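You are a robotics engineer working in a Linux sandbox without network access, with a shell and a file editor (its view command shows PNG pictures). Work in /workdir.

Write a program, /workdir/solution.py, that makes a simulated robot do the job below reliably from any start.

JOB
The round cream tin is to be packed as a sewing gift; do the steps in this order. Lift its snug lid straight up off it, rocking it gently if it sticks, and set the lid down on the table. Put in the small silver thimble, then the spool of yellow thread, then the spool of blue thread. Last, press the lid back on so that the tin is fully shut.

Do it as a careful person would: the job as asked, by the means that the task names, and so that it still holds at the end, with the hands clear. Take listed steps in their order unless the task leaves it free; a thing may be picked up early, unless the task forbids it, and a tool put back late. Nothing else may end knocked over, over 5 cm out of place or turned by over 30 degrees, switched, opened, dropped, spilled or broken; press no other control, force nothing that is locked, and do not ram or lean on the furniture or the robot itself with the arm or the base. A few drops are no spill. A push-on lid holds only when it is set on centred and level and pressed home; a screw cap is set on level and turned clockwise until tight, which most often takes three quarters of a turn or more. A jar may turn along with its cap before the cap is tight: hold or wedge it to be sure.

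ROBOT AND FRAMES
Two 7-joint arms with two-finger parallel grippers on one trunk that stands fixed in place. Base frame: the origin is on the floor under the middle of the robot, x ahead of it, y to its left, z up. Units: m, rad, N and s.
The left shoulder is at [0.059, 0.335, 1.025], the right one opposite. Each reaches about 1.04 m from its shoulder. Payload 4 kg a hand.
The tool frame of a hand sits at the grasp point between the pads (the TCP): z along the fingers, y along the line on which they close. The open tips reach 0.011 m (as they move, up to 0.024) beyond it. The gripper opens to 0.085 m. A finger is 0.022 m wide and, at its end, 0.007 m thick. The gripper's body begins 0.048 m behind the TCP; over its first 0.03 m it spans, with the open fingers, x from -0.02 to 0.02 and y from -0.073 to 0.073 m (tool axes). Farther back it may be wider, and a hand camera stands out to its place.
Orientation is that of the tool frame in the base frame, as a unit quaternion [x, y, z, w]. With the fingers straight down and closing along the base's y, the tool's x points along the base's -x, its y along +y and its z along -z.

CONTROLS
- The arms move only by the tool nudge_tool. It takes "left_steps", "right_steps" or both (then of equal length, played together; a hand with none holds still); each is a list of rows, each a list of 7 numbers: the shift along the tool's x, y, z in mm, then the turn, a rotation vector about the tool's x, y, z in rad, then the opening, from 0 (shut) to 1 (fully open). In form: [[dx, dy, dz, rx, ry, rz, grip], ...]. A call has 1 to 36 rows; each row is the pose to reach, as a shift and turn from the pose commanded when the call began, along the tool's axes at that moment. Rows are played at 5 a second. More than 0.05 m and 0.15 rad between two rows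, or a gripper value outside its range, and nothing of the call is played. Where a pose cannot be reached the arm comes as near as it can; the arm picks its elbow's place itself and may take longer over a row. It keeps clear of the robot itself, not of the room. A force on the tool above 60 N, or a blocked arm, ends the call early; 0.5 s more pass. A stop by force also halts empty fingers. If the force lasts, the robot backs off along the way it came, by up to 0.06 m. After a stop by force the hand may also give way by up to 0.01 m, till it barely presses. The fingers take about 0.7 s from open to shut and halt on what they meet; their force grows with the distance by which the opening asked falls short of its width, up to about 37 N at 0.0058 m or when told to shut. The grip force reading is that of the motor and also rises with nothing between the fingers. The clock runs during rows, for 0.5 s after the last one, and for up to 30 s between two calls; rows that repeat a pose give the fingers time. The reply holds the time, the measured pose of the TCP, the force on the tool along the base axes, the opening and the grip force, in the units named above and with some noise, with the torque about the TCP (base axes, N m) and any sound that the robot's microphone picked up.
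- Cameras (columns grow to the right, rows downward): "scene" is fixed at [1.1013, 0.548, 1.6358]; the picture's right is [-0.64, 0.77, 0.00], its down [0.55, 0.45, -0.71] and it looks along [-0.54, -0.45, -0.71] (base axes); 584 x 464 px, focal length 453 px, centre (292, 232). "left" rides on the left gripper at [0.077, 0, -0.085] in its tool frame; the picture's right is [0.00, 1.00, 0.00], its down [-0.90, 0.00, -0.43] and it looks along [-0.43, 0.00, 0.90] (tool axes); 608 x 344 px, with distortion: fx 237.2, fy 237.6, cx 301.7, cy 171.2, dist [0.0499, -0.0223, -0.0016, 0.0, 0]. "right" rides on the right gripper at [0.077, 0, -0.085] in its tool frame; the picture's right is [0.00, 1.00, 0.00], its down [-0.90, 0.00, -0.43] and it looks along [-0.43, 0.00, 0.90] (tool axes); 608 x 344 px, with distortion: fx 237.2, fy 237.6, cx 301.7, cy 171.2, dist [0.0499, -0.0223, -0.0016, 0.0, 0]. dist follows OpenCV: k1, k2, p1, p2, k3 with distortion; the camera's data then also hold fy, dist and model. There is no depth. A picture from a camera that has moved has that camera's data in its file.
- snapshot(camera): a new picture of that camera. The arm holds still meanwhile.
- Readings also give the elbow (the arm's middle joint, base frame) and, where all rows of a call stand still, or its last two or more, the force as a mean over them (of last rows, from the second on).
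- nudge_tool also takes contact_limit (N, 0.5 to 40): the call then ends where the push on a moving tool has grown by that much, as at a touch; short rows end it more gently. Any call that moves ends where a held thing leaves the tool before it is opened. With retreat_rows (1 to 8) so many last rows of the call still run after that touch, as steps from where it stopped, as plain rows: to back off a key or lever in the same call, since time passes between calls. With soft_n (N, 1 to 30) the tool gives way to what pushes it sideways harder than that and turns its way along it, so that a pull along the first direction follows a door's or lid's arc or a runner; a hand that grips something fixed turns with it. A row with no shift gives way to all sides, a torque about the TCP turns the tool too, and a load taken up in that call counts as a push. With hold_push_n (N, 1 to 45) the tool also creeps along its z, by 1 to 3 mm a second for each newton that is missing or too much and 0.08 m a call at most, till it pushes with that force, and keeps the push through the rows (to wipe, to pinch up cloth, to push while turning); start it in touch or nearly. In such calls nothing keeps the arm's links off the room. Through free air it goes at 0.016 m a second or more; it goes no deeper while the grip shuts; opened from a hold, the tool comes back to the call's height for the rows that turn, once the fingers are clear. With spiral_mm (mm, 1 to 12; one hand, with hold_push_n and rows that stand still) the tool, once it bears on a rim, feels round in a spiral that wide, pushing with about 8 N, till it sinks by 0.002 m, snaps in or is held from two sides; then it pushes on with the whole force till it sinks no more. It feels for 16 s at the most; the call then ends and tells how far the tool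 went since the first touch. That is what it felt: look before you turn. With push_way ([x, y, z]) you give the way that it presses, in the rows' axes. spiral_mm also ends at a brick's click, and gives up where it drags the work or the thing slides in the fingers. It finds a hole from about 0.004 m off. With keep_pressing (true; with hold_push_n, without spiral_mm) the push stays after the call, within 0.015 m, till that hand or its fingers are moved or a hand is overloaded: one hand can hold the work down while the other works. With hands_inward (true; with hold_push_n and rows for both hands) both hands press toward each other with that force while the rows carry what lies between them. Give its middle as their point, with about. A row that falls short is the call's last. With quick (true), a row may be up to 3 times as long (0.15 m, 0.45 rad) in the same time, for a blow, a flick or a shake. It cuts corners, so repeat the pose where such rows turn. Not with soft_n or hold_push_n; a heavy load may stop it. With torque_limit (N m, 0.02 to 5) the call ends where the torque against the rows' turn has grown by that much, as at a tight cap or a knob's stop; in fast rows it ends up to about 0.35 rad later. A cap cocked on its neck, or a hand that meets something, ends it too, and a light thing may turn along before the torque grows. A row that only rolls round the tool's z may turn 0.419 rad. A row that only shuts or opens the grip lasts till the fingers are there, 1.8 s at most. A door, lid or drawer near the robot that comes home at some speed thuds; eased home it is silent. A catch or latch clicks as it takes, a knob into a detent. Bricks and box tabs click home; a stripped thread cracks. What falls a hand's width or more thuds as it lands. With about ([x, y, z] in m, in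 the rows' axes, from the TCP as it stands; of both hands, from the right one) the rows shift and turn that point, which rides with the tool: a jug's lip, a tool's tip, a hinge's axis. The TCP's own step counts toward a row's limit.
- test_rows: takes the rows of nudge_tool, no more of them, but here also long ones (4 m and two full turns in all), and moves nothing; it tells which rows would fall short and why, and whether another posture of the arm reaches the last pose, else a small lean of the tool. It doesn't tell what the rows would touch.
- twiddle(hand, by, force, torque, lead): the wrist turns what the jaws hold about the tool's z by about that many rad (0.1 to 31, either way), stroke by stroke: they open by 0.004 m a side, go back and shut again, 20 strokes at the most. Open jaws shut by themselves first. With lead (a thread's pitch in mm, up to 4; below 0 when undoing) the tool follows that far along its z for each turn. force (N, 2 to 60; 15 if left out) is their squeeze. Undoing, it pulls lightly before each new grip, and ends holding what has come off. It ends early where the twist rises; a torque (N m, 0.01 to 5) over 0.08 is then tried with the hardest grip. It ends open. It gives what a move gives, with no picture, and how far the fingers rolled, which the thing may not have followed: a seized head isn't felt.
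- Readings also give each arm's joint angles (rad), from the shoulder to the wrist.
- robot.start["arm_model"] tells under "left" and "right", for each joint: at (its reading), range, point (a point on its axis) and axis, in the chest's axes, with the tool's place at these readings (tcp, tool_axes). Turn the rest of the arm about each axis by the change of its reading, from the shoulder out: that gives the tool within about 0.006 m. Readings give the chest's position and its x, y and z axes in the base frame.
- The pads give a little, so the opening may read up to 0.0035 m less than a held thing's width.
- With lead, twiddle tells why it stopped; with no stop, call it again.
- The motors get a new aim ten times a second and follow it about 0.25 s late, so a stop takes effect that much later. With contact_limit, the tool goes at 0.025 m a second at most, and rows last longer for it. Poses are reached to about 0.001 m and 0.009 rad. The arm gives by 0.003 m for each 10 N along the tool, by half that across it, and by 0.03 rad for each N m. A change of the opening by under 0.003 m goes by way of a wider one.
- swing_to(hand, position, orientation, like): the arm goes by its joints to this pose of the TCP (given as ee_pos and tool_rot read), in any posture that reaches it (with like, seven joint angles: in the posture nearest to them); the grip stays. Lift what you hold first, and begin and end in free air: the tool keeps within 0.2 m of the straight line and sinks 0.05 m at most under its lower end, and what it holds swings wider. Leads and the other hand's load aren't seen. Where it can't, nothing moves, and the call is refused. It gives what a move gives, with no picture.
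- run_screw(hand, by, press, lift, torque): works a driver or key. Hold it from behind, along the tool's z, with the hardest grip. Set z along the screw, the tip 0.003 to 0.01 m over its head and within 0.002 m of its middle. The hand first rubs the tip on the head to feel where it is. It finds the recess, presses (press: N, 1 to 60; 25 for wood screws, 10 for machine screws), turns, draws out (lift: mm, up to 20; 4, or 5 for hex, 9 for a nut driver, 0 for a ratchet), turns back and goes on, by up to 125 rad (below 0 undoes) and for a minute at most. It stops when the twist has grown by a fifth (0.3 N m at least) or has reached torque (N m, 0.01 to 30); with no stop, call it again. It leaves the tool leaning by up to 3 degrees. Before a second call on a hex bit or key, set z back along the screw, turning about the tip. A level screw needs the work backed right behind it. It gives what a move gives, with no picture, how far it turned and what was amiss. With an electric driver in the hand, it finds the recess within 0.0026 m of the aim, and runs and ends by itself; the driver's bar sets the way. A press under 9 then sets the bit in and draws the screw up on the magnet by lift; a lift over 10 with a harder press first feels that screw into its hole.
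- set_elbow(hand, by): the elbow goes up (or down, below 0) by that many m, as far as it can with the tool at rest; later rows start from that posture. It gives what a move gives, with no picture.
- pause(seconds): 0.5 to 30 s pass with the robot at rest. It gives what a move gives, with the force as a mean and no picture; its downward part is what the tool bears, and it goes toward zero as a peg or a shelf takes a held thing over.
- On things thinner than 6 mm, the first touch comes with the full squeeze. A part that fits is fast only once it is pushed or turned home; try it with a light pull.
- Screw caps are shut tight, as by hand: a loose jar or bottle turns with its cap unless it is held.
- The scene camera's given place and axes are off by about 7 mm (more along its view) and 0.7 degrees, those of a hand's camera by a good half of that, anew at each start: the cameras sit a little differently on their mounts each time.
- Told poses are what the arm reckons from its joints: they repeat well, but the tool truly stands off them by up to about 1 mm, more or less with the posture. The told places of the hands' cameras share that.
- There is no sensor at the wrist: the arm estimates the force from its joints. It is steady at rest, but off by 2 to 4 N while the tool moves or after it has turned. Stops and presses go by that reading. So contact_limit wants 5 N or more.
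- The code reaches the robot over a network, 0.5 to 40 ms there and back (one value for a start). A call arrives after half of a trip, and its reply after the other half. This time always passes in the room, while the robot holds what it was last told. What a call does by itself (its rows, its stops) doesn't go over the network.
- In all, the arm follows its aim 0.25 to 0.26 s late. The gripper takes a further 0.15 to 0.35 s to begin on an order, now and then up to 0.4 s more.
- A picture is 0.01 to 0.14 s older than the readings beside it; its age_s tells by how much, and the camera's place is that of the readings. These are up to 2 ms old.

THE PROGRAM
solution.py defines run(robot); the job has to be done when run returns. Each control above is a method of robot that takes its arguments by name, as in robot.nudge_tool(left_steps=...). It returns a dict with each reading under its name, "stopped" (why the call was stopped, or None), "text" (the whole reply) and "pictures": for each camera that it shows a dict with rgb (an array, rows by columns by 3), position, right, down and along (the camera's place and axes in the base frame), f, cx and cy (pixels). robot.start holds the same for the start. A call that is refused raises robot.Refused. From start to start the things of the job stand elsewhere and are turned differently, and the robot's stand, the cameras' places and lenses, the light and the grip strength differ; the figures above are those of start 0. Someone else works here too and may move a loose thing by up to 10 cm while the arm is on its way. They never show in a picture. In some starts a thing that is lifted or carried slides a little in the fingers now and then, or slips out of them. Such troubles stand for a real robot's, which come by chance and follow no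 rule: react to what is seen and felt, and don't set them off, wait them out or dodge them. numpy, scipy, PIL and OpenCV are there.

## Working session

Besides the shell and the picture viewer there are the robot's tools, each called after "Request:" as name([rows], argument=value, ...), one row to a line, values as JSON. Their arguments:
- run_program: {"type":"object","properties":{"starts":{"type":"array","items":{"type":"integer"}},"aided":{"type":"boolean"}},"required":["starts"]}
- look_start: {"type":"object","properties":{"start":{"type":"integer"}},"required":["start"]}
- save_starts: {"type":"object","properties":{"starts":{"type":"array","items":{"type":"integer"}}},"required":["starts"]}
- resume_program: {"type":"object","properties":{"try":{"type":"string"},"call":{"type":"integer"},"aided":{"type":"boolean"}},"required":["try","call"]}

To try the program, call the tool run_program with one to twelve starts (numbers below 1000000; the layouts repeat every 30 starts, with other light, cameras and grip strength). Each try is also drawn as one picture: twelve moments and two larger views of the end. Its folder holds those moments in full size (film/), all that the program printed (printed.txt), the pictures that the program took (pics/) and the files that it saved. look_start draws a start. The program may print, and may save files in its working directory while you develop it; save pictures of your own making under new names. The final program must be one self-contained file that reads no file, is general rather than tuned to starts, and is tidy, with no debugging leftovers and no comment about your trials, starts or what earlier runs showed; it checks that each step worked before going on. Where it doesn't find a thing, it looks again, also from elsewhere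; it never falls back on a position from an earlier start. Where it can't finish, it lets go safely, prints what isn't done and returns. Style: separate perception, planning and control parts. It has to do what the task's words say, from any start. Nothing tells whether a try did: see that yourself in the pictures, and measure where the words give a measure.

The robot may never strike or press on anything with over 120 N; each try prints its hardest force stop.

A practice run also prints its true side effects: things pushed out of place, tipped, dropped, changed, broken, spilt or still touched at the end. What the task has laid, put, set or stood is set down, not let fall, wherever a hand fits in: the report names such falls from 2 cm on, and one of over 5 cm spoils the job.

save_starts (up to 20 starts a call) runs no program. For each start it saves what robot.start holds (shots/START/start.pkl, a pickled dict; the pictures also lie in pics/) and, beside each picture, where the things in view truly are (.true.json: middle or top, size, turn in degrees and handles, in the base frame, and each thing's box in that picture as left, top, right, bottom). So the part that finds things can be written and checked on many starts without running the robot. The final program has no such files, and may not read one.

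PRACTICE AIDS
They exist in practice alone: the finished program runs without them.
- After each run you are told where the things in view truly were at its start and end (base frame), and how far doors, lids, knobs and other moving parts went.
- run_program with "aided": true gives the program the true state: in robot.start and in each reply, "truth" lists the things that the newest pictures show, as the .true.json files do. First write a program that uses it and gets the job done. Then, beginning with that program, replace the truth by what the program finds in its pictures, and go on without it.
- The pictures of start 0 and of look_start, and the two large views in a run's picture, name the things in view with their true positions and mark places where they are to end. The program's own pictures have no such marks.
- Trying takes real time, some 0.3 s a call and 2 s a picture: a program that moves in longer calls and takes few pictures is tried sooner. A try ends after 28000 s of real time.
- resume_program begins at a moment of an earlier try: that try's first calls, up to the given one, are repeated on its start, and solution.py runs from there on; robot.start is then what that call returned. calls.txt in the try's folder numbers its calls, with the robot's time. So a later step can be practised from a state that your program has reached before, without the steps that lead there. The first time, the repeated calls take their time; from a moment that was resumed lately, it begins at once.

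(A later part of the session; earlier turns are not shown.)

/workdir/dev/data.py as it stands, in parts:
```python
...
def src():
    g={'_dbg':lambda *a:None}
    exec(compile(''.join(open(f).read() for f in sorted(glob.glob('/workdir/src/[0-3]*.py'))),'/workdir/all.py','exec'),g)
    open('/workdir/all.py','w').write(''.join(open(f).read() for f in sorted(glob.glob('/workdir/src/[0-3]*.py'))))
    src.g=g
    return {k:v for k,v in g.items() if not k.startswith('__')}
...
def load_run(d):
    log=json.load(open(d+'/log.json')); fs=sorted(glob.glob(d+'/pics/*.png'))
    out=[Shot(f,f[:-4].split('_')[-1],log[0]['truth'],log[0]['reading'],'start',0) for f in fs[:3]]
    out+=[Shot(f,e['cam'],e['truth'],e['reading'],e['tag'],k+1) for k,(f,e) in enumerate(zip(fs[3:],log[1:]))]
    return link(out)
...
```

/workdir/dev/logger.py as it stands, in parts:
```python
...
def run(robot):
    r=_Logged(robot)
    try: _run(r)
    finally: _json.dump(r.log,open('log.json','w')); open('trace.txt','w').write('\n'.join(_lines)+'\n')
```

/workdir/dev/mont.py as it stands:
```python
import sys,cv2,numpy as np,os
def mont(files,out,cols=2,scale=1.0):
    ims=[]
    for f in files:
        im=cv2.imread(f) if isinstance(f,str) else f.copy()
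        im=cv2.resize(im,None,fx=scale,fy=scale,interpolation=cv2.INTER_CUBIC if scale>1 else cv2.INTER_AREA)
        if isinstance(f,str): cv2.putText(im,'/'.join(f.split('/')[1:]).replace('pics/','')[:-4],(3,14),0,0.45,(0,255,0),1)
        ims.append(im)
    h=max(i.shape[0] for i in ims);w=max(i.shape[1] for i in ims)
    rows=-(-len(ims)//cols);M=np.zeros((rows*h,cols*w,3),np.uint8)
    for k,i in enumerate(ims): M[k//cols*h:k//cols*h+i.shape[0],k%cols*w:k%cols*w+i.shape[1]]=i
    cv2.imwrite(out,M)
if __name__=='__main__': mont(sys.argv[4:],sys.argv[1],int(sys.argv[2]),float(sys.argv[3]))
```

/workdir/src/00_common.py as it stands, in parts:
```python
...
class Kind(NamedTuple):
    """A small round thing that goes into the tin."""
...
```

Request:
run_program(starts=[4,26,17,34,15,16,23,21,22,5], aided=true)

```text
start 4: the program ran to its end; ended at 176 s after 107 calls; force stops 0; side effects: none; picture: runs/011_start4/film.png
truly, at the start (base frame, m): button tin middle [0.64, 0.0, 0.822], turned -90.0 degrees; thimble middle [0.744, 0.141, 0.791], turned 35.0 degrees; thread spool middle [0.637, -0.419, 0.801], turned -34.0 degrees; thread spool middle [0.63, -0.207, 0.801], turned -83.0 degrees; lid middle [0.64, 0.0, 0.868], turned -90.0 degrees
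truly, at the end (base frame, m): button tin middle [0.64, 0.0, 0.822], turned -90.0 degrees; thimble middle [0.622, 0.007, 0.795], turned 156.0 degrees; thread spool middle [0.65, -0.261, 0.794], turned -137.0 degrees; thread spool middle [0.63, -0.207, 0.801], turned -83.0 degrees; lid middle [0.636, 0.268, 0.797], turned -68.0 degrees; button middle [0.605, 0.04, 0.786], turned 42.0 degrees; button middle [0.65, 0.05, 0.786], turned -90.0 degrees; white dish middle [0.84, 0.26, 0.79], turned -90.0 degrees; button middle [0.67, -0.05, 0.786], turned 9.0 degrees; button middle [0.685, 0.03, 0.786], turned -57.0 degrees
truly, parts that move: chain-nose pliers grip turns from 21 (shut) to 0 (open) degrees: 20.8 at the start, 20.8 to 20.8 on the way, 20.8 at the end; chain-nose pliers grip turns from 17 (shut) to 0 (open) degrees: 17 at the start, 17 to 17 on the way, 17 at the end; chain-nose pliers grip turns from 17 (shut) to 0 (open) degrees: 17 at the start, 17 to 17 on the way, 17 at the end; chain-nose pliers grip turns from 21 (shut) to 0 (open) degrees: 20.8 at the start, 20.8 to 20.8 on the way, 20.8 at the end
Setback in 'put in the yellow spool': it slipped from the fingers.
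Setback in 'put in the yellow spool': the fingers did not close on it.
Setback in 'put in the yellow spool': the fingers did not close on it.
Setback in 'put in the yellow spool': the fingers did not close on it.
Setback in 'put in the yellow spool': it is not where it was seen.
Setback in 'put in the yellow spool': it is not where it was seen.
Setback in 'put in the yellow spool': neither hand has room to take it.
Not done: put in the yellow spool, put in the blue spool, press the lid on.

start 26: the program ran to its end; ended at 167 s after 101 calls; force stops 0; side effects: none; picture: runs/011_start26/film.png
truly, at the start (base frame, m): button tin middle [0.64, 0.05, 0.822], turned -90.0 degrees; thimble middle [0.688, 0.495, 0.791], turned 17.0 degrees; thread spool middle [0.691, -0.154, 0.801], turned 39.0 degrees; thread spool middle [0.581, -0.29, 0.801], turned 133.0 degrees; lid middle [0.64, 0.05, 0.868], turned -90.0 degrees
truly, at the end (base frame, m): button tin middle [0.64, 0.05, 0.822], turned -90.0 degrees; lid middle [0.64, 0.05, 0.868], turned -90.0 degrees; white dish middle [0.84, 0.31, 0.79], turned -90.0 degrees
The tin is packed and shut.

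start 17: the program ran to its end; ended at 179 s after 101 calls; force stops 0; side effects: none; picture: runs/011_start17/film.png
truly, at the start (base frame, m): button tin middle [0.64, 0.1, 0.822], turned -90.0 degrees; thimble middle [0.608, 0.322, 0.791], turned 163.0 degrees; thread spool middle [0.584, -0.333, 0.801], turned 83.0 degrees; thread spool middle [0.701, -0.035, 0.801], turned -79.0 degrees; lid middle [0.64, 0.1, 0.868], turned -90.0 degrees
truly, at the end (base frame, m): button tin middle [0.64, 0.1, 0.822], turned -90.0 degrees; lid middle [0.64, 0.1, 0.868], turned -90.0 degrees; white dish middle [0.84, 0.36, 0.79], turned -90.0 degrees
truly, parts that move: chain-nose pliers grip turns from 17 (shut) to 0 (open) degrees: 17 at the start, 17 to 17 on the way, 17 at the end
The tin is packed and shut.

start 34: the program ran to its end; ended at 174 s after 106 calls; force stops 0; side effects: none; picture: runs/011_start34/film.png
truly, at the start (base frame, m): button tin middle [0.64, 0.0, 0.822], turned -90.0 degrees; thimble middle [0.744, 0.141, 0.791], turned 35.0 degrees; thread spool middle [0.637, -0.419, 0.801], turned -34.0 degrees; thread spool middle [0.63, -0.207, 0.801], turned -83.0 degrees; lid middle [0.64, 0.0, 0.868], turned -90.0 degrees
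truly, at the end (base frame, m): button tin middle [0.64, 0.0, 0.822], turned -90.0 degrees; lid middle [0.64, 0.0, 0.868], turned -91.0 degrees; white dish middle [0.84, 0.26, 0.79], turned -90.0 degrees
truly, parts that move: chain-nose pliers grip turns from 21 (shut) to 0 (open) degrees: 20.8 at the start, 20.8 to 20.8 on the way, 20.8 at the end
Setback in 'put in the yellow spool': neither hand has room to take it.
The tin is packed and shut.

start 15: the program ran to its end; ended at 178 s after 108 calls; force stops 0; side effects: none; picture: runs/011_start15/film.png
truly, at the start (base frame, m): button tin middle [0.64, 0.0, 0.822], turned -90.0 degrees; thimble middle [0.585, 0.29, 0.791], turned 10.0 degrees; thread spool middle [0.7, -0.273, 0.801], turned 31.0 degrees; thread spool middle [0.723, -0.358, 0.801], turned 108.0 degrees; lid middle [0.64, 0.0, 0.868], turned -90.0 degrees
truly, at the end (base frame, m): button tin middle [0.64, -0.001, 0.822], turned -90.0 degrees; thimble middle [0.596, 0.212, 0.788], turned -1.0 degrees; thread spool middle [0.606, -0.011, 0.805], turned 61.0 degrees; thread spool middle [0.658, -0.011, 0.805], turned 94.0 degrees; lid middle [0.64, -0.001, 0.868], turned -89.0 degrees; white dish middle [0.84, 0.26, 0.79], turned -90.0 degrees
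truly, parts that move: chain-nose pliers grip turns from 17 (shut) to 0 (open) degrees: 17 at the start, 17 to 17 on the way, 17 at the end; chain-nose pliers grip turns from 21 (shut) to 0 (open) degrees: 20.8 at the start, 20.8 to 20.8 on the way, 20.8 at the end; chain-nose pliers grip turns from 17 (shut) to 0 (open) degrees: 17 at the start, 17 to 17 on the way, 17 at the end; chain-nose pliers grip turns from 21 (shut) to 0 (open) degrees: 20.8 at the start, 20.8 to 20.8 on the way, 20.8 at the end
Setback in 'put in the thimble': it slipped from the fingers.
Setback in 'press the lid on': it slipped from the fingers.
The tin is packed and shut.

start 16: the program ran to its end; ended at 204 s after 119 calls; force stops 0; side effects: none; picture: runs/011_start16/film.png
truly, at the start (base frame, m): button tin middle [0.49, 0.05, 0.822], turned -90.0 degrees; thimble middle [0.425, 0.392, 0.791], turned 133.0 degrees; thread spool middle [0.547, -0.111, 0.801], turned -19.0 degrees; thread spool middle [0.472, -0.412, 0.801], turned -54.0 degrees; lid middle [0.49, 0.05, 0.868], turned -90.0 degrees
truly, at the end (base frame, m): button tin middle [0.49, 0.05, 0.822], turned -90.0 degrees; thimble middle [0.472, 0.058, 0.795], turned -135.0 degrees; thread spool middle [0.508, 0.049, 0.805], turned 4.0 degrees; lid middle [0.49, 0.05, 0.868], turned -90.0 degrees; white dish middle [0.69, 0.31, 0.79], turned -90.0 degrees; button middle [0.535, 0.08, 0.786], turned -57.0 degrees
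truly, parts that move: chain-nose pliers grip turns from 17 (shut) to 0 (open) degrees: 17 at the start, 17 to 17 on the way, 17 at the end; chain-nose pliers grip turns from 17 (shut) to 0 (open) degrees: 17 at the start, 17 to 17 on the way, 17 at the end; chain-nose pliers grip turns from 21 (shut) to 0 (open) degrees: 20.8 at the start, 20.8 to 20.8 on the way, 20.8 at the end; chain-nose pliers grip turns from 21 (shut) to 0 (open) degrees: 20.8 at the start, 20.8 to 20.8 on the way, 20.8 at the end
Setback in 'put in the blue spool': the fingers did not close on it.
The tin is packed and shut.

start 23: the program ran to its end; ended at 179 s after 109 calls; force stops 0; side effects: none; picture: runs/011_start23/film.png
truly, at the start (base frame, m): button tin middle [0.44, 0.1, 0.822], turned -90.0 degrees; thimble middle [0.522, 0.243, 0.791], turned 28.0 degrees; thread spool middle [0.335, -0.081, 0.801], turned 10.0 degrees; thread spool middle [0.372, -0.286, 0.801], turned -55.0 degrees; lid middle [0.44, 0.1, 0.868], turned -90.0 degrees; spare crest button middle [0.615, 0.16, 0.785], turned 40.0 degrees; spare crest button middle [0.63, 0.2, 0.785], turned -70.0 degrees
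truly, at the end (base frame, m): button tin middle [0.44, 0.1, 0.822], turned -90.0 degrees; lid middle [0.44, 0.1, 0.868], turned -91.0 degrees; white dish middle [0.64, 0.36, 0.79], turned -90.0 degrees
Setback in 'put in the yellow spool': it is not where it was seen.
The tin is packed and shut.

start 21: the program ran to its end; ended at 172 s after 99 calls; force stops 0; side effects: none; picture: runs/011_start21/film.png
truly, at the start (base frame, m): button tin middle [0.69, -0.05, 0.822], turned -90.0 degrees; thimble middle [0.751, 0.4, 0.791], turned 1.0 degrees; thread spool middle [0.715, -0.229, 0.801], turned 101.0 degrees; thread spool middle [0.683, -0.399, 0.801], turned 98.0 degrees; lid middle [0.69, -0.05, 0.868], turned -90.0 degrees
truly, at the end (base frame, m): button tin middle [0.69, -0.05, 0.822], turned -90.0 degrees; thimble middle [0.673, -0.051, 0.795], turned 67.0 degrees; thread spool middle [0.708, -0.059, 0.805], turned 58.0 degrees; thread spool middle [0.672, -0.086, 0.805], turned 6.0 degrees; lid middle [0.69, -0.05, 0.868], turned -90.0 degrees; white dish middle [0.89, 0.21, 0.79], turned -90.0 degrees
truly, parts that move: chain-nose pliers grip turns from 21 (shut) to 0 (open) degrees: 20.8 at the start, 20.8 to 20.8 on the way, 20.8 at the end
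The tin is packed and shut.

start 22: the program ran to its end; ended at 173 s after 100 calls; force stops 0; side effects: none; picture: runs/011_start22/film.png
truly, at the start (base frame, m): button tin middle [0.69, -0.15, 0.822], turned -90.0 degrees; thimble middle [0.639, 0.311, 0.791], turned -89.0 degrees; thread spool middle [0.679, -0.308, 0.801], turned 13.0 degrees; thread spool middle [0.736, -0.303, 0.801], turned 147.0 degrees; lid middle [0.69, -0.15, 0.868], turned -90.0 degrees
truly, at the end (base frame, m): button tin middle [0.69, -0.15, 0.822], turned -90.0 degrees; thimble middle [0.691, -0.178, 0.795], turned 24.0 degrees; thread spool middle [0.678, -0.308, 0.801], turned 13.0 degrees; thread spool middle [0.682, -0.142, 0.805], turned -153.0 degrees; lid middle [0.69, -0.15, 0.868], turned -92.0 degrees; white dish middle [0.89, 0.11, 0.79], turned -90.0 degrees
truly, parts that move: chain-nose pliers grip turns from 21 (shut) to 0 (open) degrees: 20.8 at the start, 20.8 to 20.8 on the way, 20.8 at the end; chain-nose pliers grip turns from 17 (shut) to 0 (open) degrees: 17 at the start, 17 to 17 on the way, 17 at the end; chain-nose pliers grip turns from 21 (shut) to 0 (open) degrees: 20.8 at the start, 20.8 to 20.8 on the way, 20.8 at the end
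Setback in 'put in the yellow spool': the tin is no longer where it was seen.
The tin is packed and shut.

start 5: the program ran to its end; ended at 176 s after 102 calls; force stops 0; side effects: none; picture: runs/011_start5/film.png
truly, at the start (base frame, m): button tin middle [0.64, 0.05, 0.822], turned -90.0 degrees; thimble middle [0.677, 0.253, 0.791], turned -178.0 degrees; thread spool middle [0.594, -0.347, 0.801], turned 176.0 degrees; thread spool middle [0.698, -0.41, 0.801], turned -178.0 degrees; lid middle [0.64, 0.05, 0.868], turned -90.0 degrees
truly, at the end (base frame, m): button tin middle [0.64, 0.05, 0.822], turned -90.0 degrees; thread spool middle [0.699, -0.41, 0.801], turned -178.0 degrees; lid middle [0.64, 0.05, 0.868], turned -90.0 degrees; white dish middle [0.84, 0.31, 0.79], turned -90.0 degrees
truly, parts that move: chain-nose pliers grip turns from 21 (shut) to 0 (open) degrees: 20.8 at the start, 20.8 to 20.8 on the way, 20.8 at the end; chain-nose pliers grip turns from 17 (shut) to 0 (open) degrees: 17 at the start, 17 to 17 on the way, 17 at the end
Setback in 'put in the blue spool': the tin is no longer where it was seen.
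The tin is packed and shut.
```

```bash
cd /workdir; cat > dev/ctx.sh <<'E'
#!/bin/sh
# usage: ctx.sh rundir before after
grep -B${2:-8} -A${3:-8} -E '^(Setback|Backing)' runs/$1/trace.txt | sed -e 's/Kind(name=\([^,]*\),[^)]*)[^)]*)[^)]*)[^)]*)))/\1/' -e 's/array//g' -e 's/ q7 [-0-9.]*//' | cut -c1-${4:-200}
E
chmod +x dev/ctx.sh; dev/ctx.sh 011_start15 5 10; echo ======; dev/ctx.sh 011_start22 4 10; echo =====; dev/ctx.sh 011_start5 4 10
```

```text
slot [-0.018  0.009  0.018] Pose(point=([0.6222, 0.0077, 0.798 ]), yaw=1.8316727359527336, pitch=0.0)
  #32 56.9  feel<pick<pack L [0.5849, 0.2902, 0.8079] F [0.3, -1.5, 0.4] o 0.0385   
  #33 58.3  set_fingers<pick<pack L [0.5849, 0.2903, 0.8079] F [0.5, -1.4, 0.6] o 0.0172    thimble[0.585, 0.291, 0.791]/0
  #34 60.4  move<rise<pack L [0.5851, 0.2905, 0.931] F [-1.2, -0.2, 0.3] o 0.0172    thimble[0.585, 0.291, 0.914]/0
  #35 63.1  move<pack L [0.6075, 0.1064, 0.93] F [0.1, -3.5, -1.2] o 0.0 stopped in row 11 (left hand): the held thing left the tool ['heard: thud']  thimble[0.596, 0.212, 0.788]/96
Setback in 'put in the thimble': it slipped from the fingers.
  #36 66.6  move<look_down_on<look_into_tin L [0.6408, 0.0026, 0.9531] F [0.0, 1.7, 2.2] o 0.0853   
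  #37  snap 11 left look_down_on<look_into_tin<note_arrival
ring open tin Circle(centre=([ 0.6404, -0.0011,  0.8653]), slope=([-0.0009,  0.0033]), support=0.9058823529411765)
newcomer thimble [([0.649, 0.048, 0.784], None, 0.49), ([0.696, -0.012, 0.784], None, 0.45), ([0.668, -0.05, 0.784], None, 0.44)]
  #38 70.0  move<stand_by<use L [0.5168, 0.3513, 1.0435] F [0.1, -0.6, 0.7] o 0.0853   
  #39 73.0  move<look_down_on<look_into_tin R [0.6399, -0.0009, 0.9508] F [-1.0, -1.4, -2.0] o 0.0853   
  #40  snap 12 right look_down_on<look_into_tin<pack
ring open tin Circle(centre=([ 0.6408, -0.0013,  0.8644]), slope=([0.0039, 0.009 ]), support=0.9647058823529412)
  #41 75.6  move<home_in<pack R [0.7031, -0.2732, 0.9296] F [-1.1, -0.7, -1.4] o 0.0853   
  #42  snap 13 right home_in<pack
--
  #79  snap 24 right take_lid<seat_lid<close_tin
lid close Circle(centre=([ 0.6325, -0.4943,  0.7955]), slope=([ 0.0068, -0.0043]), support=1.0)
  #80 137.3  feel<pick<take_lid R [0.6319, -0.4945, 0.8257] F [0.5, 0.3, 1.8] o 0.0403   
  #81 138.5  set_fingers<pick<take_lid R [0.6319, -0.4944, 0.8258] F [-1.1, -0.5, 1.7] o 0.0203   
  #82 141.1  move<rise<carry_lid R [0.6313, -0.4937, 0.9248] F [1.4, 0.6, 0.1] o 0.0 stopped in row 11 (right hand): the held thing left the tool   lid[0.63, -0.499, 0.797]/0
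Setback in 'press the lid on': it slipped from the fingers.
  #83 142.5  move<rise<back_off R [0.6319, -0.4939, 0.9308] F [1.0, 0.6, -1.5] o 0.0   
  #84 143.8  move<look_down_on<look_at_lid R [0.6317, -0.4939, 0.9543] F [0.2, 0.7, -1.6] o 0.0853   
  #85  snap 25 right look_down_on<look_at_lid<close_tin
ring lid Circle(centre=([ 0.6304, -0.4991,  0.7963]), slope=([ 0.0079, -0.0025]), support=1.0)
  #86 147.7  move<look_down_on<look_into_tin R [0.6414, -0.0014, 0.9504] F [0.8, -0.5, -1.1] o 0.0853   
  #87  snap 26 right look_down_on<look_into_tin<seat_lid
ring open tin Circle(centre=([ 0.6407, -0.0014,  0.8644]), slope=([0.0037, 0.0096]), support=0.9529411764705882)
  #88  snap 27 left seat_lid<close_tin
  #89 151.3  move<look_down_on<look_at_lid R [0.6307, -0.4992, 0.9534] F [2.8, 1.3, -1.0] o 0.0853   
  #90  snap 28 right look_down_on<look_at_lid<seat_lid
======
  #52 94.7  move<rise<pack R [0.6787, -0.3072, 0.93] F [0.8, 0.4, 0.3] o 0.0272    spool[0.679, -0.307, 0.919]/0
  #53 97.0  move<pack R [0.6976, -0.1408, 0.9291] F [0.8, 0.7, 0.2] o 0.0272    spool[0.698, -0.141, 0.918]/0
  #54  snap 16 right pack
rim with item None
Setback in 'put in the yellow spool': the tin is no longer where it was seen.
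  #55 99.3  move<back_off<recover R [0.6785, -0.3067, 0.9299] F [0.4, -0.3, 0.7] o 0.0272   
  #56 102.3  move<put_down<back_off R [0.6786, -0.3069, 0.8326] F [0.4, -0.6, 1.8] o 0.0272    spool[0.679, -0.307, 0.821]/0
  #57 104.8  feel<put_down<back_off R [0.6781, -0.3076, 0.8127] F [1.1, -0.7, 0.7] o 0.0272 stopped in row 10 (right hand): TOUCH   spool[0.678, -0.308, 0.802]/0
  #58 105.9  set_fingers<put_down<back_off R [0.678, -0.3076, 0.8127] F [1.0, -0.5, 0.4] o 0.0416    spool[0.678, -0.308, 0.801]/0
  #59 109.0  move<rise<back_off R [0.6785, -0.307, 0.9307] F [0.4, -0.3, -2.5] o 0.0416   
  #60 113.8  move<look_down_on<look_into_tin R [0.6897, -0.1496, 0.9534] F [-2.1, -0.7, -0.5] o 0.0851   
  #61  snap 17 right look_down_on<look_into_tin<note_arrival
ring open tin Circle(centre=([ 0.6894, -0.1503,  0.8648]), slope=([-0.0091,  0.0064]), support=0.9058823529411765)
newcomer yellow spool [([0.652, -0.113, 0.784], None, 0.36), ([0.683, -0.111, 0.784], None, 0.28), ([0.675, -0.177, 0.784], None, 0.26)]
  #62 116.5  move<home_in<pack R [0.7369, -0.3014, 0.93] F [-1.2, 1.1, -0.8] o 0.0851   
=====
  #69 119.5  move<rise<pack R [0.6986, -0.4107, 0.9323] F [1.5, 1.3, -1.2] o 0.0273    spool[0.699, -0.41, 0.919]/0
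  #70 123.6  move<pack R [0.6225, 0.0118, 0.9306] F [-0.9, 0.6, -0.5] o 0.0273    spool[0.622, 0.013, 0.917]/0
  #71  snap 21 right pack
rim with item Circle(centre=([0.6473, 0.052 , 0.8644]), slope=([-0.0897, -0.037 ]), support=0.8703703703703703)
Setback in 'put in the blue spool': the tin is no longer where it was seen.
  #72 127.8  move<back_off<recover R [0.6985, -0.4113, 0.9319] F [0.0, 1.9, -0.7] o 0.0273    spool[0.699, -0.41, 0.918]/0
  #73 130.7  move<put_down<back_off R [0.6976, -0.411, 0.8345] F [-0.3, 1.0, 0.1] o 0.0273    spool[0.698, -0.41, 0.821]/0
  #74 133.2  feel<put_down<back_off R [0.6982, -0.4107, 0.815] F [0.4, -0.3, -1.1] o 0.0273 stopped in row 10 (right hand): TOUCH  
  #75 134.3  set_fingers<put_down<back_off R [0.6982, -0.4106, 0.815] F [0.3, -0.5, -1.6] o 0.042    spool[0.699, -0.41, 0.801]/0
  #76 137.4  move<rise<back_off R [0.6981, -0.4113, 0.931] F [1.5, 0.9, -2.2] o 0.042   
  #77 140.7  move<look_down_on<look_into_tin R [0.6406, 0.0476, 0.9532] F [1.4, 0.3, -2.9] o 0.0853   
  #78  snap 22 right look_down_on<look_into_tin<note_arrival
ring open tin Circle(centre=([0.6417, 0.0484, 0.8657]), slope=([0.0008, 0.008 ]), support=0.9651162790697675)
newcomer blue spool [([0.659, 0.04, 0.784], None, 0.71), ([0.665, 0.006, 0.784], 1.5, 0.32), ([0.7, 0.038, 0.784], None, 0.3)]
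  #79 144.3 cpu0.6 move<stand_by<use R [0.5182, -0.3012, 1.0434] F [0.5, 0.2, -1.8] o 0.0853   
```

```bash
cd /workdir; dev/ctx.sh 011_start4 8 14 | head -90
```

```text
  #48 87.3  move<home_in<pack R [0.6367, -0.4175, 0.8563] F [0.9, -0.1, -0.7] o 0.0481   
  #49  snap 15 right home_in<pack
close Sighting(item=Item(kind='yellow spool', foot=([ 0.638 , -0.4181,  0.78  ]), heading=None), score=1.0221615568518747) Pose(point=([ 0.6374, -0.4181,  0.8   ]), yaw=-0.40813073450049764, pitch=0.0
slot [-0.018 -0.036  0.024] Pose(point=([ 0.6219, -0.0361,  0.804 ]), yaw=-2.131954778796019, pitch=0.0)
  #50 89.8  feel<pick<pack R [0.6381, -0.4174, 0.8144] F [-0.6, 1.1, 0.6] o 0.0481   
  #51 91.5  set_fingers<pick<pack R [0.638, -0.4174, 0.8143] F [-1.6, 0.7, 0.5] o 0.0271    spool[0.637, -0.418, 0.801]/0
  #52 93.5  move<rise<pack R [0.6384, -0.4178, 0.932] F [0.4, 0.6, -1.4] o 0.0271    spool[0.638, -0.418, 0.919]/0
  #53 95.8  move<pack R [0.6297, -0.2344, 0.9314] F [1.7, 3.6, -2.1] o 0.0 stopped in row 9 (right hand): the held thing left the tool   spool[0.658, -0.246, 0.794]/90
Setback in 'put in the yellow spool': it slipped from the fingers.
  #54 99.4  move<look_down_on<look_into_tin R [0.6409, -0.0041, 0.9534] F [-0.4, -0.8, 2.0] o 0.0851   
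  #55  snap 16 right look_down_on<look_into_tin<note_arrival
ring open tin Circle(centre=([ 0.6395, -0.0001,  0.864 ]), slope=([0.0025, 0.0073]), support=0.9418604651162791)
newcomer yellow spool [([0.569, -0.028, 0.784], 3.6, 0.28), ([0.668, -0.049, 0.784], None, 0.26), ([0.685, 0.027, 0.784], None, 0.24)]
  #56 cpu0.7 snap 17 left overviews<scan_table<pack
  #57 103.0  move<stand_by<overviews R [0.5175, -0.3533, 1.0445] F [-0.3, 0.2, 0.3] o 0.0851   
  #58  snap 18 right overviews<scan_table<pack
sight yellow spool [([0.842, 0.323, 0.78], None, 0.32), ([0.829, 0.469, 0.78], 5.1, 0.26), ([0.825, 0.323, 0.78], None, 0.26)]
sight yellow spool [([0.658, -0.246, 0.78], 2.4, 0.98), ([0.658, -0.246, 0.78], 2.4, 0.98), ([0.657, -0.245, 0.78], 5.5, 0.96)]
sight blue spool [([0.802, 0.115, 0.78], 5.8, 0.24), ([0.772, 0.095, 0.78], None, 0.23), ([0.787, 0.136, 0.78], 1.6, 0.22)]
sight blue spool [([0.631, -0.206, 0.78], None, 1.09), ([0.629, -0.216, 0.78], 2.2, 0.53)]
  #59 106.6 cpu1.2 move<home_in<pack R [0.6593, -0.249, 0.9304] F [1.0, 1.0, 0.4] o 0.0851   
  #60  snap 19 right home_in<pack
sight yellow spool [([0.657, -0.246, 0.78], 5.5, 0.95), ([0.657, -0.248, 0.78], None, 0.74)]
--
  #61 108.0  move<home_in<pack R [0.6585, -0.2503, 0.9306] F [0.6, 0.8, -0.7] o 0.0481   
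  #62 109.7  move<home_in<pack R [0.6575, -0.2505, 0.8555] F [0.7, 0.4, -0.3] o 0.0481   
  #63  snap 20 right home_in<pack
close Sighting(item=Item(kind='yellow spool', foot=([ 0.6574, -0.2458,  0.78  ]), heading=5.425787143782138), score=0.9163286071205242) Pose(point=([ 0.6571, -0.2458,  0.794 ]), yaw=-0.809398163397448
slot [-0.018 -0.036  0.018] Pose(point=([ 0.6215, -0.0361,  0.798 ]), yaw=-2.131568889955919, pitch=0.0)
  #64 112.4  feel<pick<pack R [0.6576, -0.2506, 0.8073] F [0.0, 1.0, 0.6] o 0.0481   
  #65 113.7  set_fingers<pick<pack R [0.6574, -0.2509, 0.8082] F [0.7, -0.2, -0.1] o 0.0168    spool[0.656, -0.25, 0.795]/90
  #66 115.0  set_fingers<pick<pack R [0.6574, -0.2509, 0.8082] F [0.4, -0.1, -0.2] o 0.0483    spool[0.654, -0.251, 0.794]/90
Setback in 'put in the yellow spool': the fingers did not close on it.
  #67 118.3  move<rise<back_off R [0.6584, -0.2503, 0.9309] F [-0.6, 0.4, -1.3] o 0.0481   
  #68  snap 21 left overviews<scan_table<pack
  #69 120.8  move<stand_by<overviews R [0.5173, -0.3527, 1.0442] F [-0.2, 0.0, 0.5] o 0.0851   
  #70  snap 22 right overviews<scan_table<pack
sight yellow spool [([0.842, 0.323, 0.78], None, 0.32), ([0.861, 0.321, 0.78], 1.6, 0.31), ([0.829, 0.469, 0.78], 1.9, 0.25)]
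sight yellow spool [([0.655, -0.251, 0.78], 2.4, 1.08), ([0.655, -0.251, 0.78], 2.4, 1.08), ([0.656, -0.251, 0.78], 2.3, 1.05)]
sight blue spool [([0.771, 0.095, 0.78], None, 0.23), ([0.786, 0.135, 0.78], 1.6, 0.23), ([0.786, 0.135, 0.78], 1.6, 0.23)]
sight blue spool [([0.631, -0.207, 0.78], None, 1.1), ([0.63, -0.217, 0.78], 2.3, 0.51)]
  #71 124.6 cpu1.2 move<home_in<pack R [0.6555, -0.2554, 0.9307] F [-0.4, 0.4, -0.6] o 0.0851   
  #72  snap 23 right home_in<pack
sight yellow spool [([0.654, -0.252, 0.78], 2.3, 1.02), ([0.655, -0.254, 0.78], None, 0.78)]
sight blue spool []
  #73 126.0  move<home_in<pack R [0.6548, -0.2562, 0.9309] F [-0.1, 0.5, -0.7] o 0.0481   
  #74 127.7  move<home_in<pack R [0.6547, -0.2565, 0.8557] F [-0.1, -0.4, 0.3] o 0.0481   
  #75  snap 24 right home_in<pack
close Sighting(item=Item(kind='yellow spool', foot=([ 0.6539, -0.2521,  0.78  ]), heading=2.332194490192345), score=1.0173961004959295) Pose(point=([ 0.6542, -0.2518,  0.794 ]), yaw=-0.809398163397447
slot [-0.018 -0.036  0.018] Pose(point=([ 0.6215, -0.0361,  0.798 ]), yaw=-2.131568889955919, pitch=0.0)
  #76 130.4  feel<pick<pack R [0.6542, -0.257, 0.8083] F [0.9, 1.4, -1.1] o 0.0481   
  #77 131.7  set_fingers<pick<pack R [0.654, -0.2571, 0.808] F [1.0, 0.5, -1.4] o 0.0168    spool[0.652, -0.256, 0.794]/90
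  #78 132.8  set_fingers<pick<pack R [0.6541, -0.2571, 0.808] F [0.3, 0.7, -1.4] o 0.0483    spool[0.651, -0.258, 0.794]/90
Setback in 'put in the yellow spool': the fingers did not close on it.
  #79 136.1  move<rise<back_off R [0.6548, -0.2561, 0.931] F [0.4, 0.4, -1.0] o 0.0481   
  #80  snap 25 left overviews<scan_table<pack
  #81 138.6  move<stand_by<overviews R [0.5175, -0.353, 1.0446] F [0.1, 0.5, -0.3] o 0.0851   
  #82  snap 26 right overviews<scan_table<pack
sight yellow spool [([0.86, 0.321, 0.78], 1.6, 0.32), ([0.842, 0.323, 0.78], None, 0.31), ([0.825, 0.323, 0.78], None, 0.26)]
sight yellow spool [([0.651, -0.257, 0.78], 2.3, 1.03), ([0.65, -0.257, 0.78], 5.4, 1.02), ([0.651, -0.257, 0.78], 5.4, 1.02)]
sight blue spool [([0.786, 0.135, 0.78], 1.6, 0.23), ([0.786, 0.135, 0.78], 1.6, 0.23), ([0.787, 0.136, 0.78], 4.7, 0.23)]
sight blue spool [([0.63, -0.207, 0.78], None, 1.11), ([0.637, -0.201, 0.78], 0.6, 0.46)]
  #83 142.3 cpu1.1 move<home_in<pack R [0.6522, -0.2616, 0.9312] F [-1.0, 2.1, -1.7] o 0.0851   
  #84  snap 27 right home_in<pack
sight yellow spool [([0.651, -0.258, 0.78], 2.3, 1.05), ([0.651, -0.26, 0.78], None, 0.74)]
sight blue spool []
  #85 144.5  move<home_in<pack R [0.6518, -0.2611, 0.9311] F [-1.2, 1.6, -1.8] o 0.0481   
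  #86 146.2  move<home_in<pack R [0.6517, -0.2621, 0.8558] F [-0.1, 1.1, -0.8] o 0.0481   
  #87  snap 28 right home_in<pack
close Sighting(item=Item(kind='yellow spool', foot=([ 0.6505, -0.2581,  0.78  ]), heading=2.332194490192345), score=1.0243155052853614) Pose(point=([ 0.6511, -0.2575,  0.794 ]), yaw=-0.809398163397448
slot [-0.018 -0.036  0.018] Pose(point=([ 0.6215, -0.0361,  0.798 ]), yaw=-2.131568889955919, pitch=0.0)
  #88 148.9  feel<pick<pack R [0.6512, -0.263, 0.8084] F [-0.5, -1.5, 0.8] o 0.0481   
  #89 150.7  set_fingers<pick<pack R [0.6513, -0.263, 0.8084] F [-0.7, -1.5, 1.0] o 0.0168    spool[0.649, -0.262, 0.794]/90
  #90 151.8  set_fingers<pick<pack R [0.6513, -0.263, 0.8084] F [-0.8, -1.0, 0.9] o 0.0483    spool[0.65, -0.261, 0.794]/90
Setback in 'put in the yellow spool': the fingers did not close on it.
  #91 155.1  move<rise<back_off R [0.651, -0.262, 0.9314] F [0.8, -1.2, -0.4] o 0.0483   
  #92  snap 29 left overviews<scan_table<pack
  #93 157.6  move<stand_by<overviews R [0.5171, -0.3531, 1.0445] F [0.3, 0.0, 0.0] o 0.0851   
  #94  snap 30 right overviews<scan_table<pack
sight yellow spool [([0.861, 0.321, 0.78], 1.6, 0.33), ([0.842, 0.323, 0.78], None, 0.3), ([0.825, 0.323, 0.78], None, 0.25)]
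sight yellow spool [([0.651, -0.26, 0.78], 2.3, 1.07), ([0.651, -0.261, 0.78], 2.3, 1.07), ([0.651, -0.261, 0.78], 2.3, 1.07)]
sight blue spool [([0.786, 0.135, 0.78], 1.6, 0.25), ([0.786, 0.135, 0.78], 1.6, 0.25), ([0.786, 0.136, 0.78], 4.7, 0.24)]
sight blue spool [([0.631, -0.207, 0.78], None, 1.11), ([0.641, -0.198, 0.78], 3.8, 0.48)]
  #95 161.0 cpu1.1 move<home_in<pack R [0.6423, -0.2682, 0.9306] F [-1.0, 1.1, 0.6] o 0.0851   
  #96  snap 31 right home_in<pack
sight yellow spool [([0.65, -0.261, 0.78], 2.3, 1.07), ([0.651, -0.262, 0.78], None, 0.78)]
sight blue spool [([0.631, -0.207, 0.78], None, 0.93), ([0.631, -0.204, 0.78], 3.8, 0.31)]
Setback in 'put in the yellow spool': it is not where it was seen.
  #97  snap 32 left overviews<scan_table<pack
  #98 163.5  move<stand_by<overviews R [0.5172, -0.3529, 1.0443] F [-0.8, -1.0, 1.3] o 0.0851   
```

```bash
cd /workdir; dev/ctx.sh 011_start34 5 14 170; echo ======; dev/ctx.sh 011_start16 7 8 170; echo =====; dev/ctx.sh 011_start23 8 8 170; grep -h "^newcomer" runs/011*/trace.txt | sed 's/\[\([0-9]\)[^]]*\], //g' | sort; grep -h "^stayed" runs/011*/trace.txt | cut -c8-11 | sort | tr '\n' ' '
```

```text
  #39 67.9  move<rise<pack L [0.6114, -0.0106, 0.9313] F [1.9, -1.0, -4.2] o 0.0269   
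  #40 70.0  move<look_down_on<look_into_tin L [0.6398, -0.0002, 0.9541] F [1.8, -0.5, -3.8] o 0.0852   
  #41  snap 12 left look_down_on<look_into_tin<note_arrival
ring open tin Circle(centre=([ 0.6397, -0.001 ,  0.8655]), slope=([-0.007 ,  0.0066]), support=0.9302325581395349)
newcomer thimble [([0.613, -0.011, 0.784], None, 1.05), ([0.615, -0.008, 0.784], 0.9, 0.69), ([0.649, 0.049, 0.784], None, 0.5)]
Setback in 'put in the yellow spool': neither hand has room to take it.
  #42 73.4  move<stand_by<overviews L [0.5151, 0.3493, 1.044] F [2.9, -1.8, -4.2] o 0.0852   
  #43  snap 13 left overviews<scan_table<pack
  #44  snap 14 right overviews<scan_table<pack
sight yellow spool [([0.841, 0.345, 0.78], 4.8, 0.3), ([0.839, 0.321, 0.78], None, 0.25), ([0.828, 0.472, 0.78], 5.1, 0.21)]
sight yellow spool [([0.638, -0.419, 0.78], None, 0.99), ([0.638, -0.419, 0.78], None, 0.99), ([0.632, -0.423, 0.78], 1.3, 0.6)]
sight blue spool []
sight blue spool [([0.631, -0.207, 0.78], None, 0.95), ([0.641, -0.2, 0.78], 0.8, 0.45)]
  #45 77.3 cpu0.9 move<look_down_on<look_into_tin R [0.6392, -0.0005, 0.9538] F [-0.4, -0.7, -0.9] o 0.0852   
  #46  snap 15 right look_down_on<look_into_tin<pack
ring open tin Circle(centre=([ 0.6409, -0.001 ,  0.8653]), slope=([0.0018, 0.0104]), support=0.9529411764705882)
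  #47 80.4  move<home_in<pack R [0.6378, -0.4191, 0.9309] F [-0.7, -0.1, 0.7] o 0.0852   
  #48  snap 16 right home_in<pack
sight yellow spool [([0.638, -0.42, 0.78], None, 0.94), ([0.638, -0.418, 0.78], 3.0, 0.4)]
sight blue spool []
======
  #72 129.2  move<home_in<pack R [0.7022, -0.188, 0.8557] F [1.2, 0.9, -0.4] o 0.0481   
  #73  snap 22 right home_in<pack
close Sighting(item=Item(kind='blue spool', foot=([ 0.7017, -0.187 ,  0.78  ]), heading=3.141592653589793), score=0.5565644428895055) Pose(point=([ 0.7023, -0.1876,  0.79
slot [-0.027 -0.036  0.018] Pose(point=([0.4635, 0.013 , 0.798 ]), yaw=-2.1709911280914325, pitch=0.0)
  #74 131.8  feel<pick<pack R [0.7016, -0.1874, 0.8076] F [-0.3, -0.4, -0.3] o 0.0481   
  #75 133.4  set_fingers<pick<pack R [0.7016, -0.1874, 0.808] F [-0.4, -0.4, -0.3] o 0.0   
  #76 134.7  set_fingers<pick<pack R [0.7016, -0.1874, 0.808] F [-0.3, -0.3, -0.2] o 0.0487   
Setback in 'put in the blue spool': the fingers did not close on it.
  #77 138.0  move<rise<back_off R [0.7016, -0.1871, 0.931] F [-0.5, 0.3, 0.0] o 0.0487   
  #78  snap 23 left overviews<scan_table<pack
  #79 140.9  move<stand_by<overviews R [0.3665, -0.3004, 1.0431] F [-1.7, 0.3, 0.6] o 0.0853   
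  #80  snap 24 right overviews<scan_table<pack
sight blue spool [([0.624, 0.146, 0.78], None, 0.29), ([0.624, 0.146, 0.78], None, 0.29), ([0.62, 0.113, 0.78], 1.7, 0.28)]
sight blue spool [([0.471, -0.413, 0.78], None, 1.24), ([0.48, -0.417, 0.78], 2.7, 0.5), ([0.683, -0.194, 0.78], -0.0, 0.44)]
  #81 144.7 cpu1.6 move<home_in<pack R [0.4704, -0.4132, 0.9302] F [0.7, 0.6, 0.1] o 0.0853   
  #82  snap 25 right home_in<pack
=====
  #44 74.3  move<home_in<pack L [0.6889, 0.2097, 0.8558] F [-0.9, 0.0, 0.7] o 0.048   
  #45  snap 14 left home_in<pack
close Sighting(item=Item(kind='yellow spool', foot=([0.6908, 0.2088, 0.78  ]), heading=None), score=0.17689033643530278) Pose(point=([0.689 , 0.2097, 0.8   ]), yaw=1.6390
  #46 76.1  move<rise<home_in L [0.6893, 0.21, 0.9309] F [-1.1, 0.4, -0.9] o 0.048   
  #47 77.8  move<home_in<pack L [0.6893, 0.21, 0.9309] F [-1.7, 0.0, -0.8] o 0.0848   
  #48  snap 15 left home_in<pack
sight yellow spool [([0.63, 0.209, 0.78], None, 0.35), ([0.685, 0.212, 0.78], None, 0.31), ([0.617, 0.154, 0.78], 4.7, 0.29)]
sight blue spool []
Setback in 'put in the yellow spool': it is not where it was seen.
  #49 81.5  move<stand_by<overviews L [0.317, 0.4477, 1.0436] F [0.9, -0.6, 2.8] o 0.0848   
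  #50  snap 16 left overviews<scan_table<pack
  #51  snap 17 right overviews<scan_table<pack
sight yellow spool [([0.608, 0.22, 0.78], 1.5, 0.32), ([0.624, 0.423, 0.78], None, 0.31), ([0.629, 0.445, 0.78], None, 0.29)]
sight yellow spool [([0.335, -0.08, 0.78], None, 0.95), ([0.335, -0.08, 0.78], None, 0.95), ([0.328, -0.087, 0.78], 2.7, 0.55)]
sight blue spool []
sight blue spool [([0.373, -0.286, 0.78], None, 1.08), ([0.38, -0.287, 0.78], 3.0, 0.38)]
  #52 85.5 cpu1.1 move<look_down_on<look_into_tin R [0.4396, 0.1005, 0.9531] F [1.3, -0.9, 1.1] o 0.0852   
newcomer blue spool [(None, 0.68), (None, 0.68), (None, 0.68)]
newcomer blue spool [(None, 0.71), (1.5, 0.32), (None, 0.3)]
newcomer blue spool [(None, 0.77), (None, 0.77), (None, 0.77)]
newcomer blue spool [(None, 0.87), (None, 0.87), (None, 0.87)]
newcomer blue spool [(None, 0.89), (None, 0.89), (None, 0.88)]
newcomer blue spool [(None, 0.97), (None, 0.97), (None, 0.97)]
newcomer blue spool [(None, 1.01), (None, 1.01), (None, 0.66)]
newcomer blue spool [(None, 1.03), (None, 1.02), (None, 1.02)]
newcomer blue spool [(None, 1.06), (None, 1.06), (None, 1.06)]
newcomer thimble [(0.3, 0.68), (None, 0.67), (None, 0.49)]
newcomer thimble [(None, 0.49), (None, 0.45), (None, 0.44)]
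newcomer thimble [(None, 0.69), (None, 0.54), (3.6, 0.49)]
newcomer thimble [(None, 0.71), (3.8, 0.54), (None, 0.5)]
newcomer thimble [(None, 0.87), (0.2, 0.56), (None, 0.51)]
newcomer thimble [(None, 0.87), (2.4, 0.59), (None, 0.52)]
newcomer thimble [(None, 0.88), (0.4, 0.59), (None, 0.49)]
newcomer thimble [(None, 1.05), (0.9, 0.69), (None, 0.5)]
newcomer thimble [(None, 1.14), (4.2, 0.7), (None, 0.51)]
newcomer thimble [(None, 1.2), (5.6, 0.7), (None, 0.57)]
newcomer yellow spool [(3.6, 0.28), (None, 0.26), (None, 0.24)]
newcomer yellow spool [(None, 0.36), (None, 0.28), (None, 0.26)]
newcomer yellow spool [(None, 0.89), (None, 0.89), (None, 0.89)]
newcomer yellow spool [(None, 0.89), (None, 0.89), (None, 0.89)]
newcomer yellow spool [(None, 0.9), (None, 0.9), (None, 0.9)]
newcomer yellow spool [(None, 0.91), (None, 0.91), (None, 0.91)]
newcomer yellow spool [(None, 0.92), (None, 0.92), (None, 0.92)]
newcomer yellow spool [(None, 0.93), (None, 0.93), (None, 0.93)]
newcomer yellow spool [(None, 0.95), (None, 0.95), (None, 0.95)]
newcomer yellow spool [(None, 1.04), (None, 1.04), (None, 1.04)]
0.93 0.94 0.95 0.95 0.96 0.96 0.96 0.96 0.97 0.97 0.97 0.97 0.97 0.97 0.97 0.98 0.98 0.98 0.98 
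```

```bash
cd /workdir; ls runs/011_start22/pics | head -40 | tr '\n' ' '; python - <<'E'
import sys; sys.path.insert(0,'dev')
from data import *
globals().update(src())
a=load_run('runs/011_start22'); b=load_run('runs/011_start5'); c=load_run('runs/011_start15')
fs=[s.f for s in a if s.k in(16,17)]+[s.f for s in b if s.k in (21,22)]+[s.f for s in c if s.k in (8,11)]
import subprocess; subprocess.run(['python','dev/mont.py','v/a.png','2','1']+fs)
E
```

```text
000_left.json 000_left.png 000_right.json 000_right.png 000_scene.json 000_scene.png 002_left.json 002_left.png 005_right.json 005_right.png 008_right.json 008_right.png 009_left.json 009_left.png 011_right.json 011_right.png 016_left.json 016_left.png 027_right.json 027_right.png 031_left.json 031_left.png 034_left.json 034_left.png 037_left.json 037_left.png 044_left.json 044_left.png 052_left.json 052_left.png 056_right.json 056_right.png 058_right.json 058_right.png 062_right.json 062_right.png 068_right.json 068_right.png 078_right.json 078_right.png 
```

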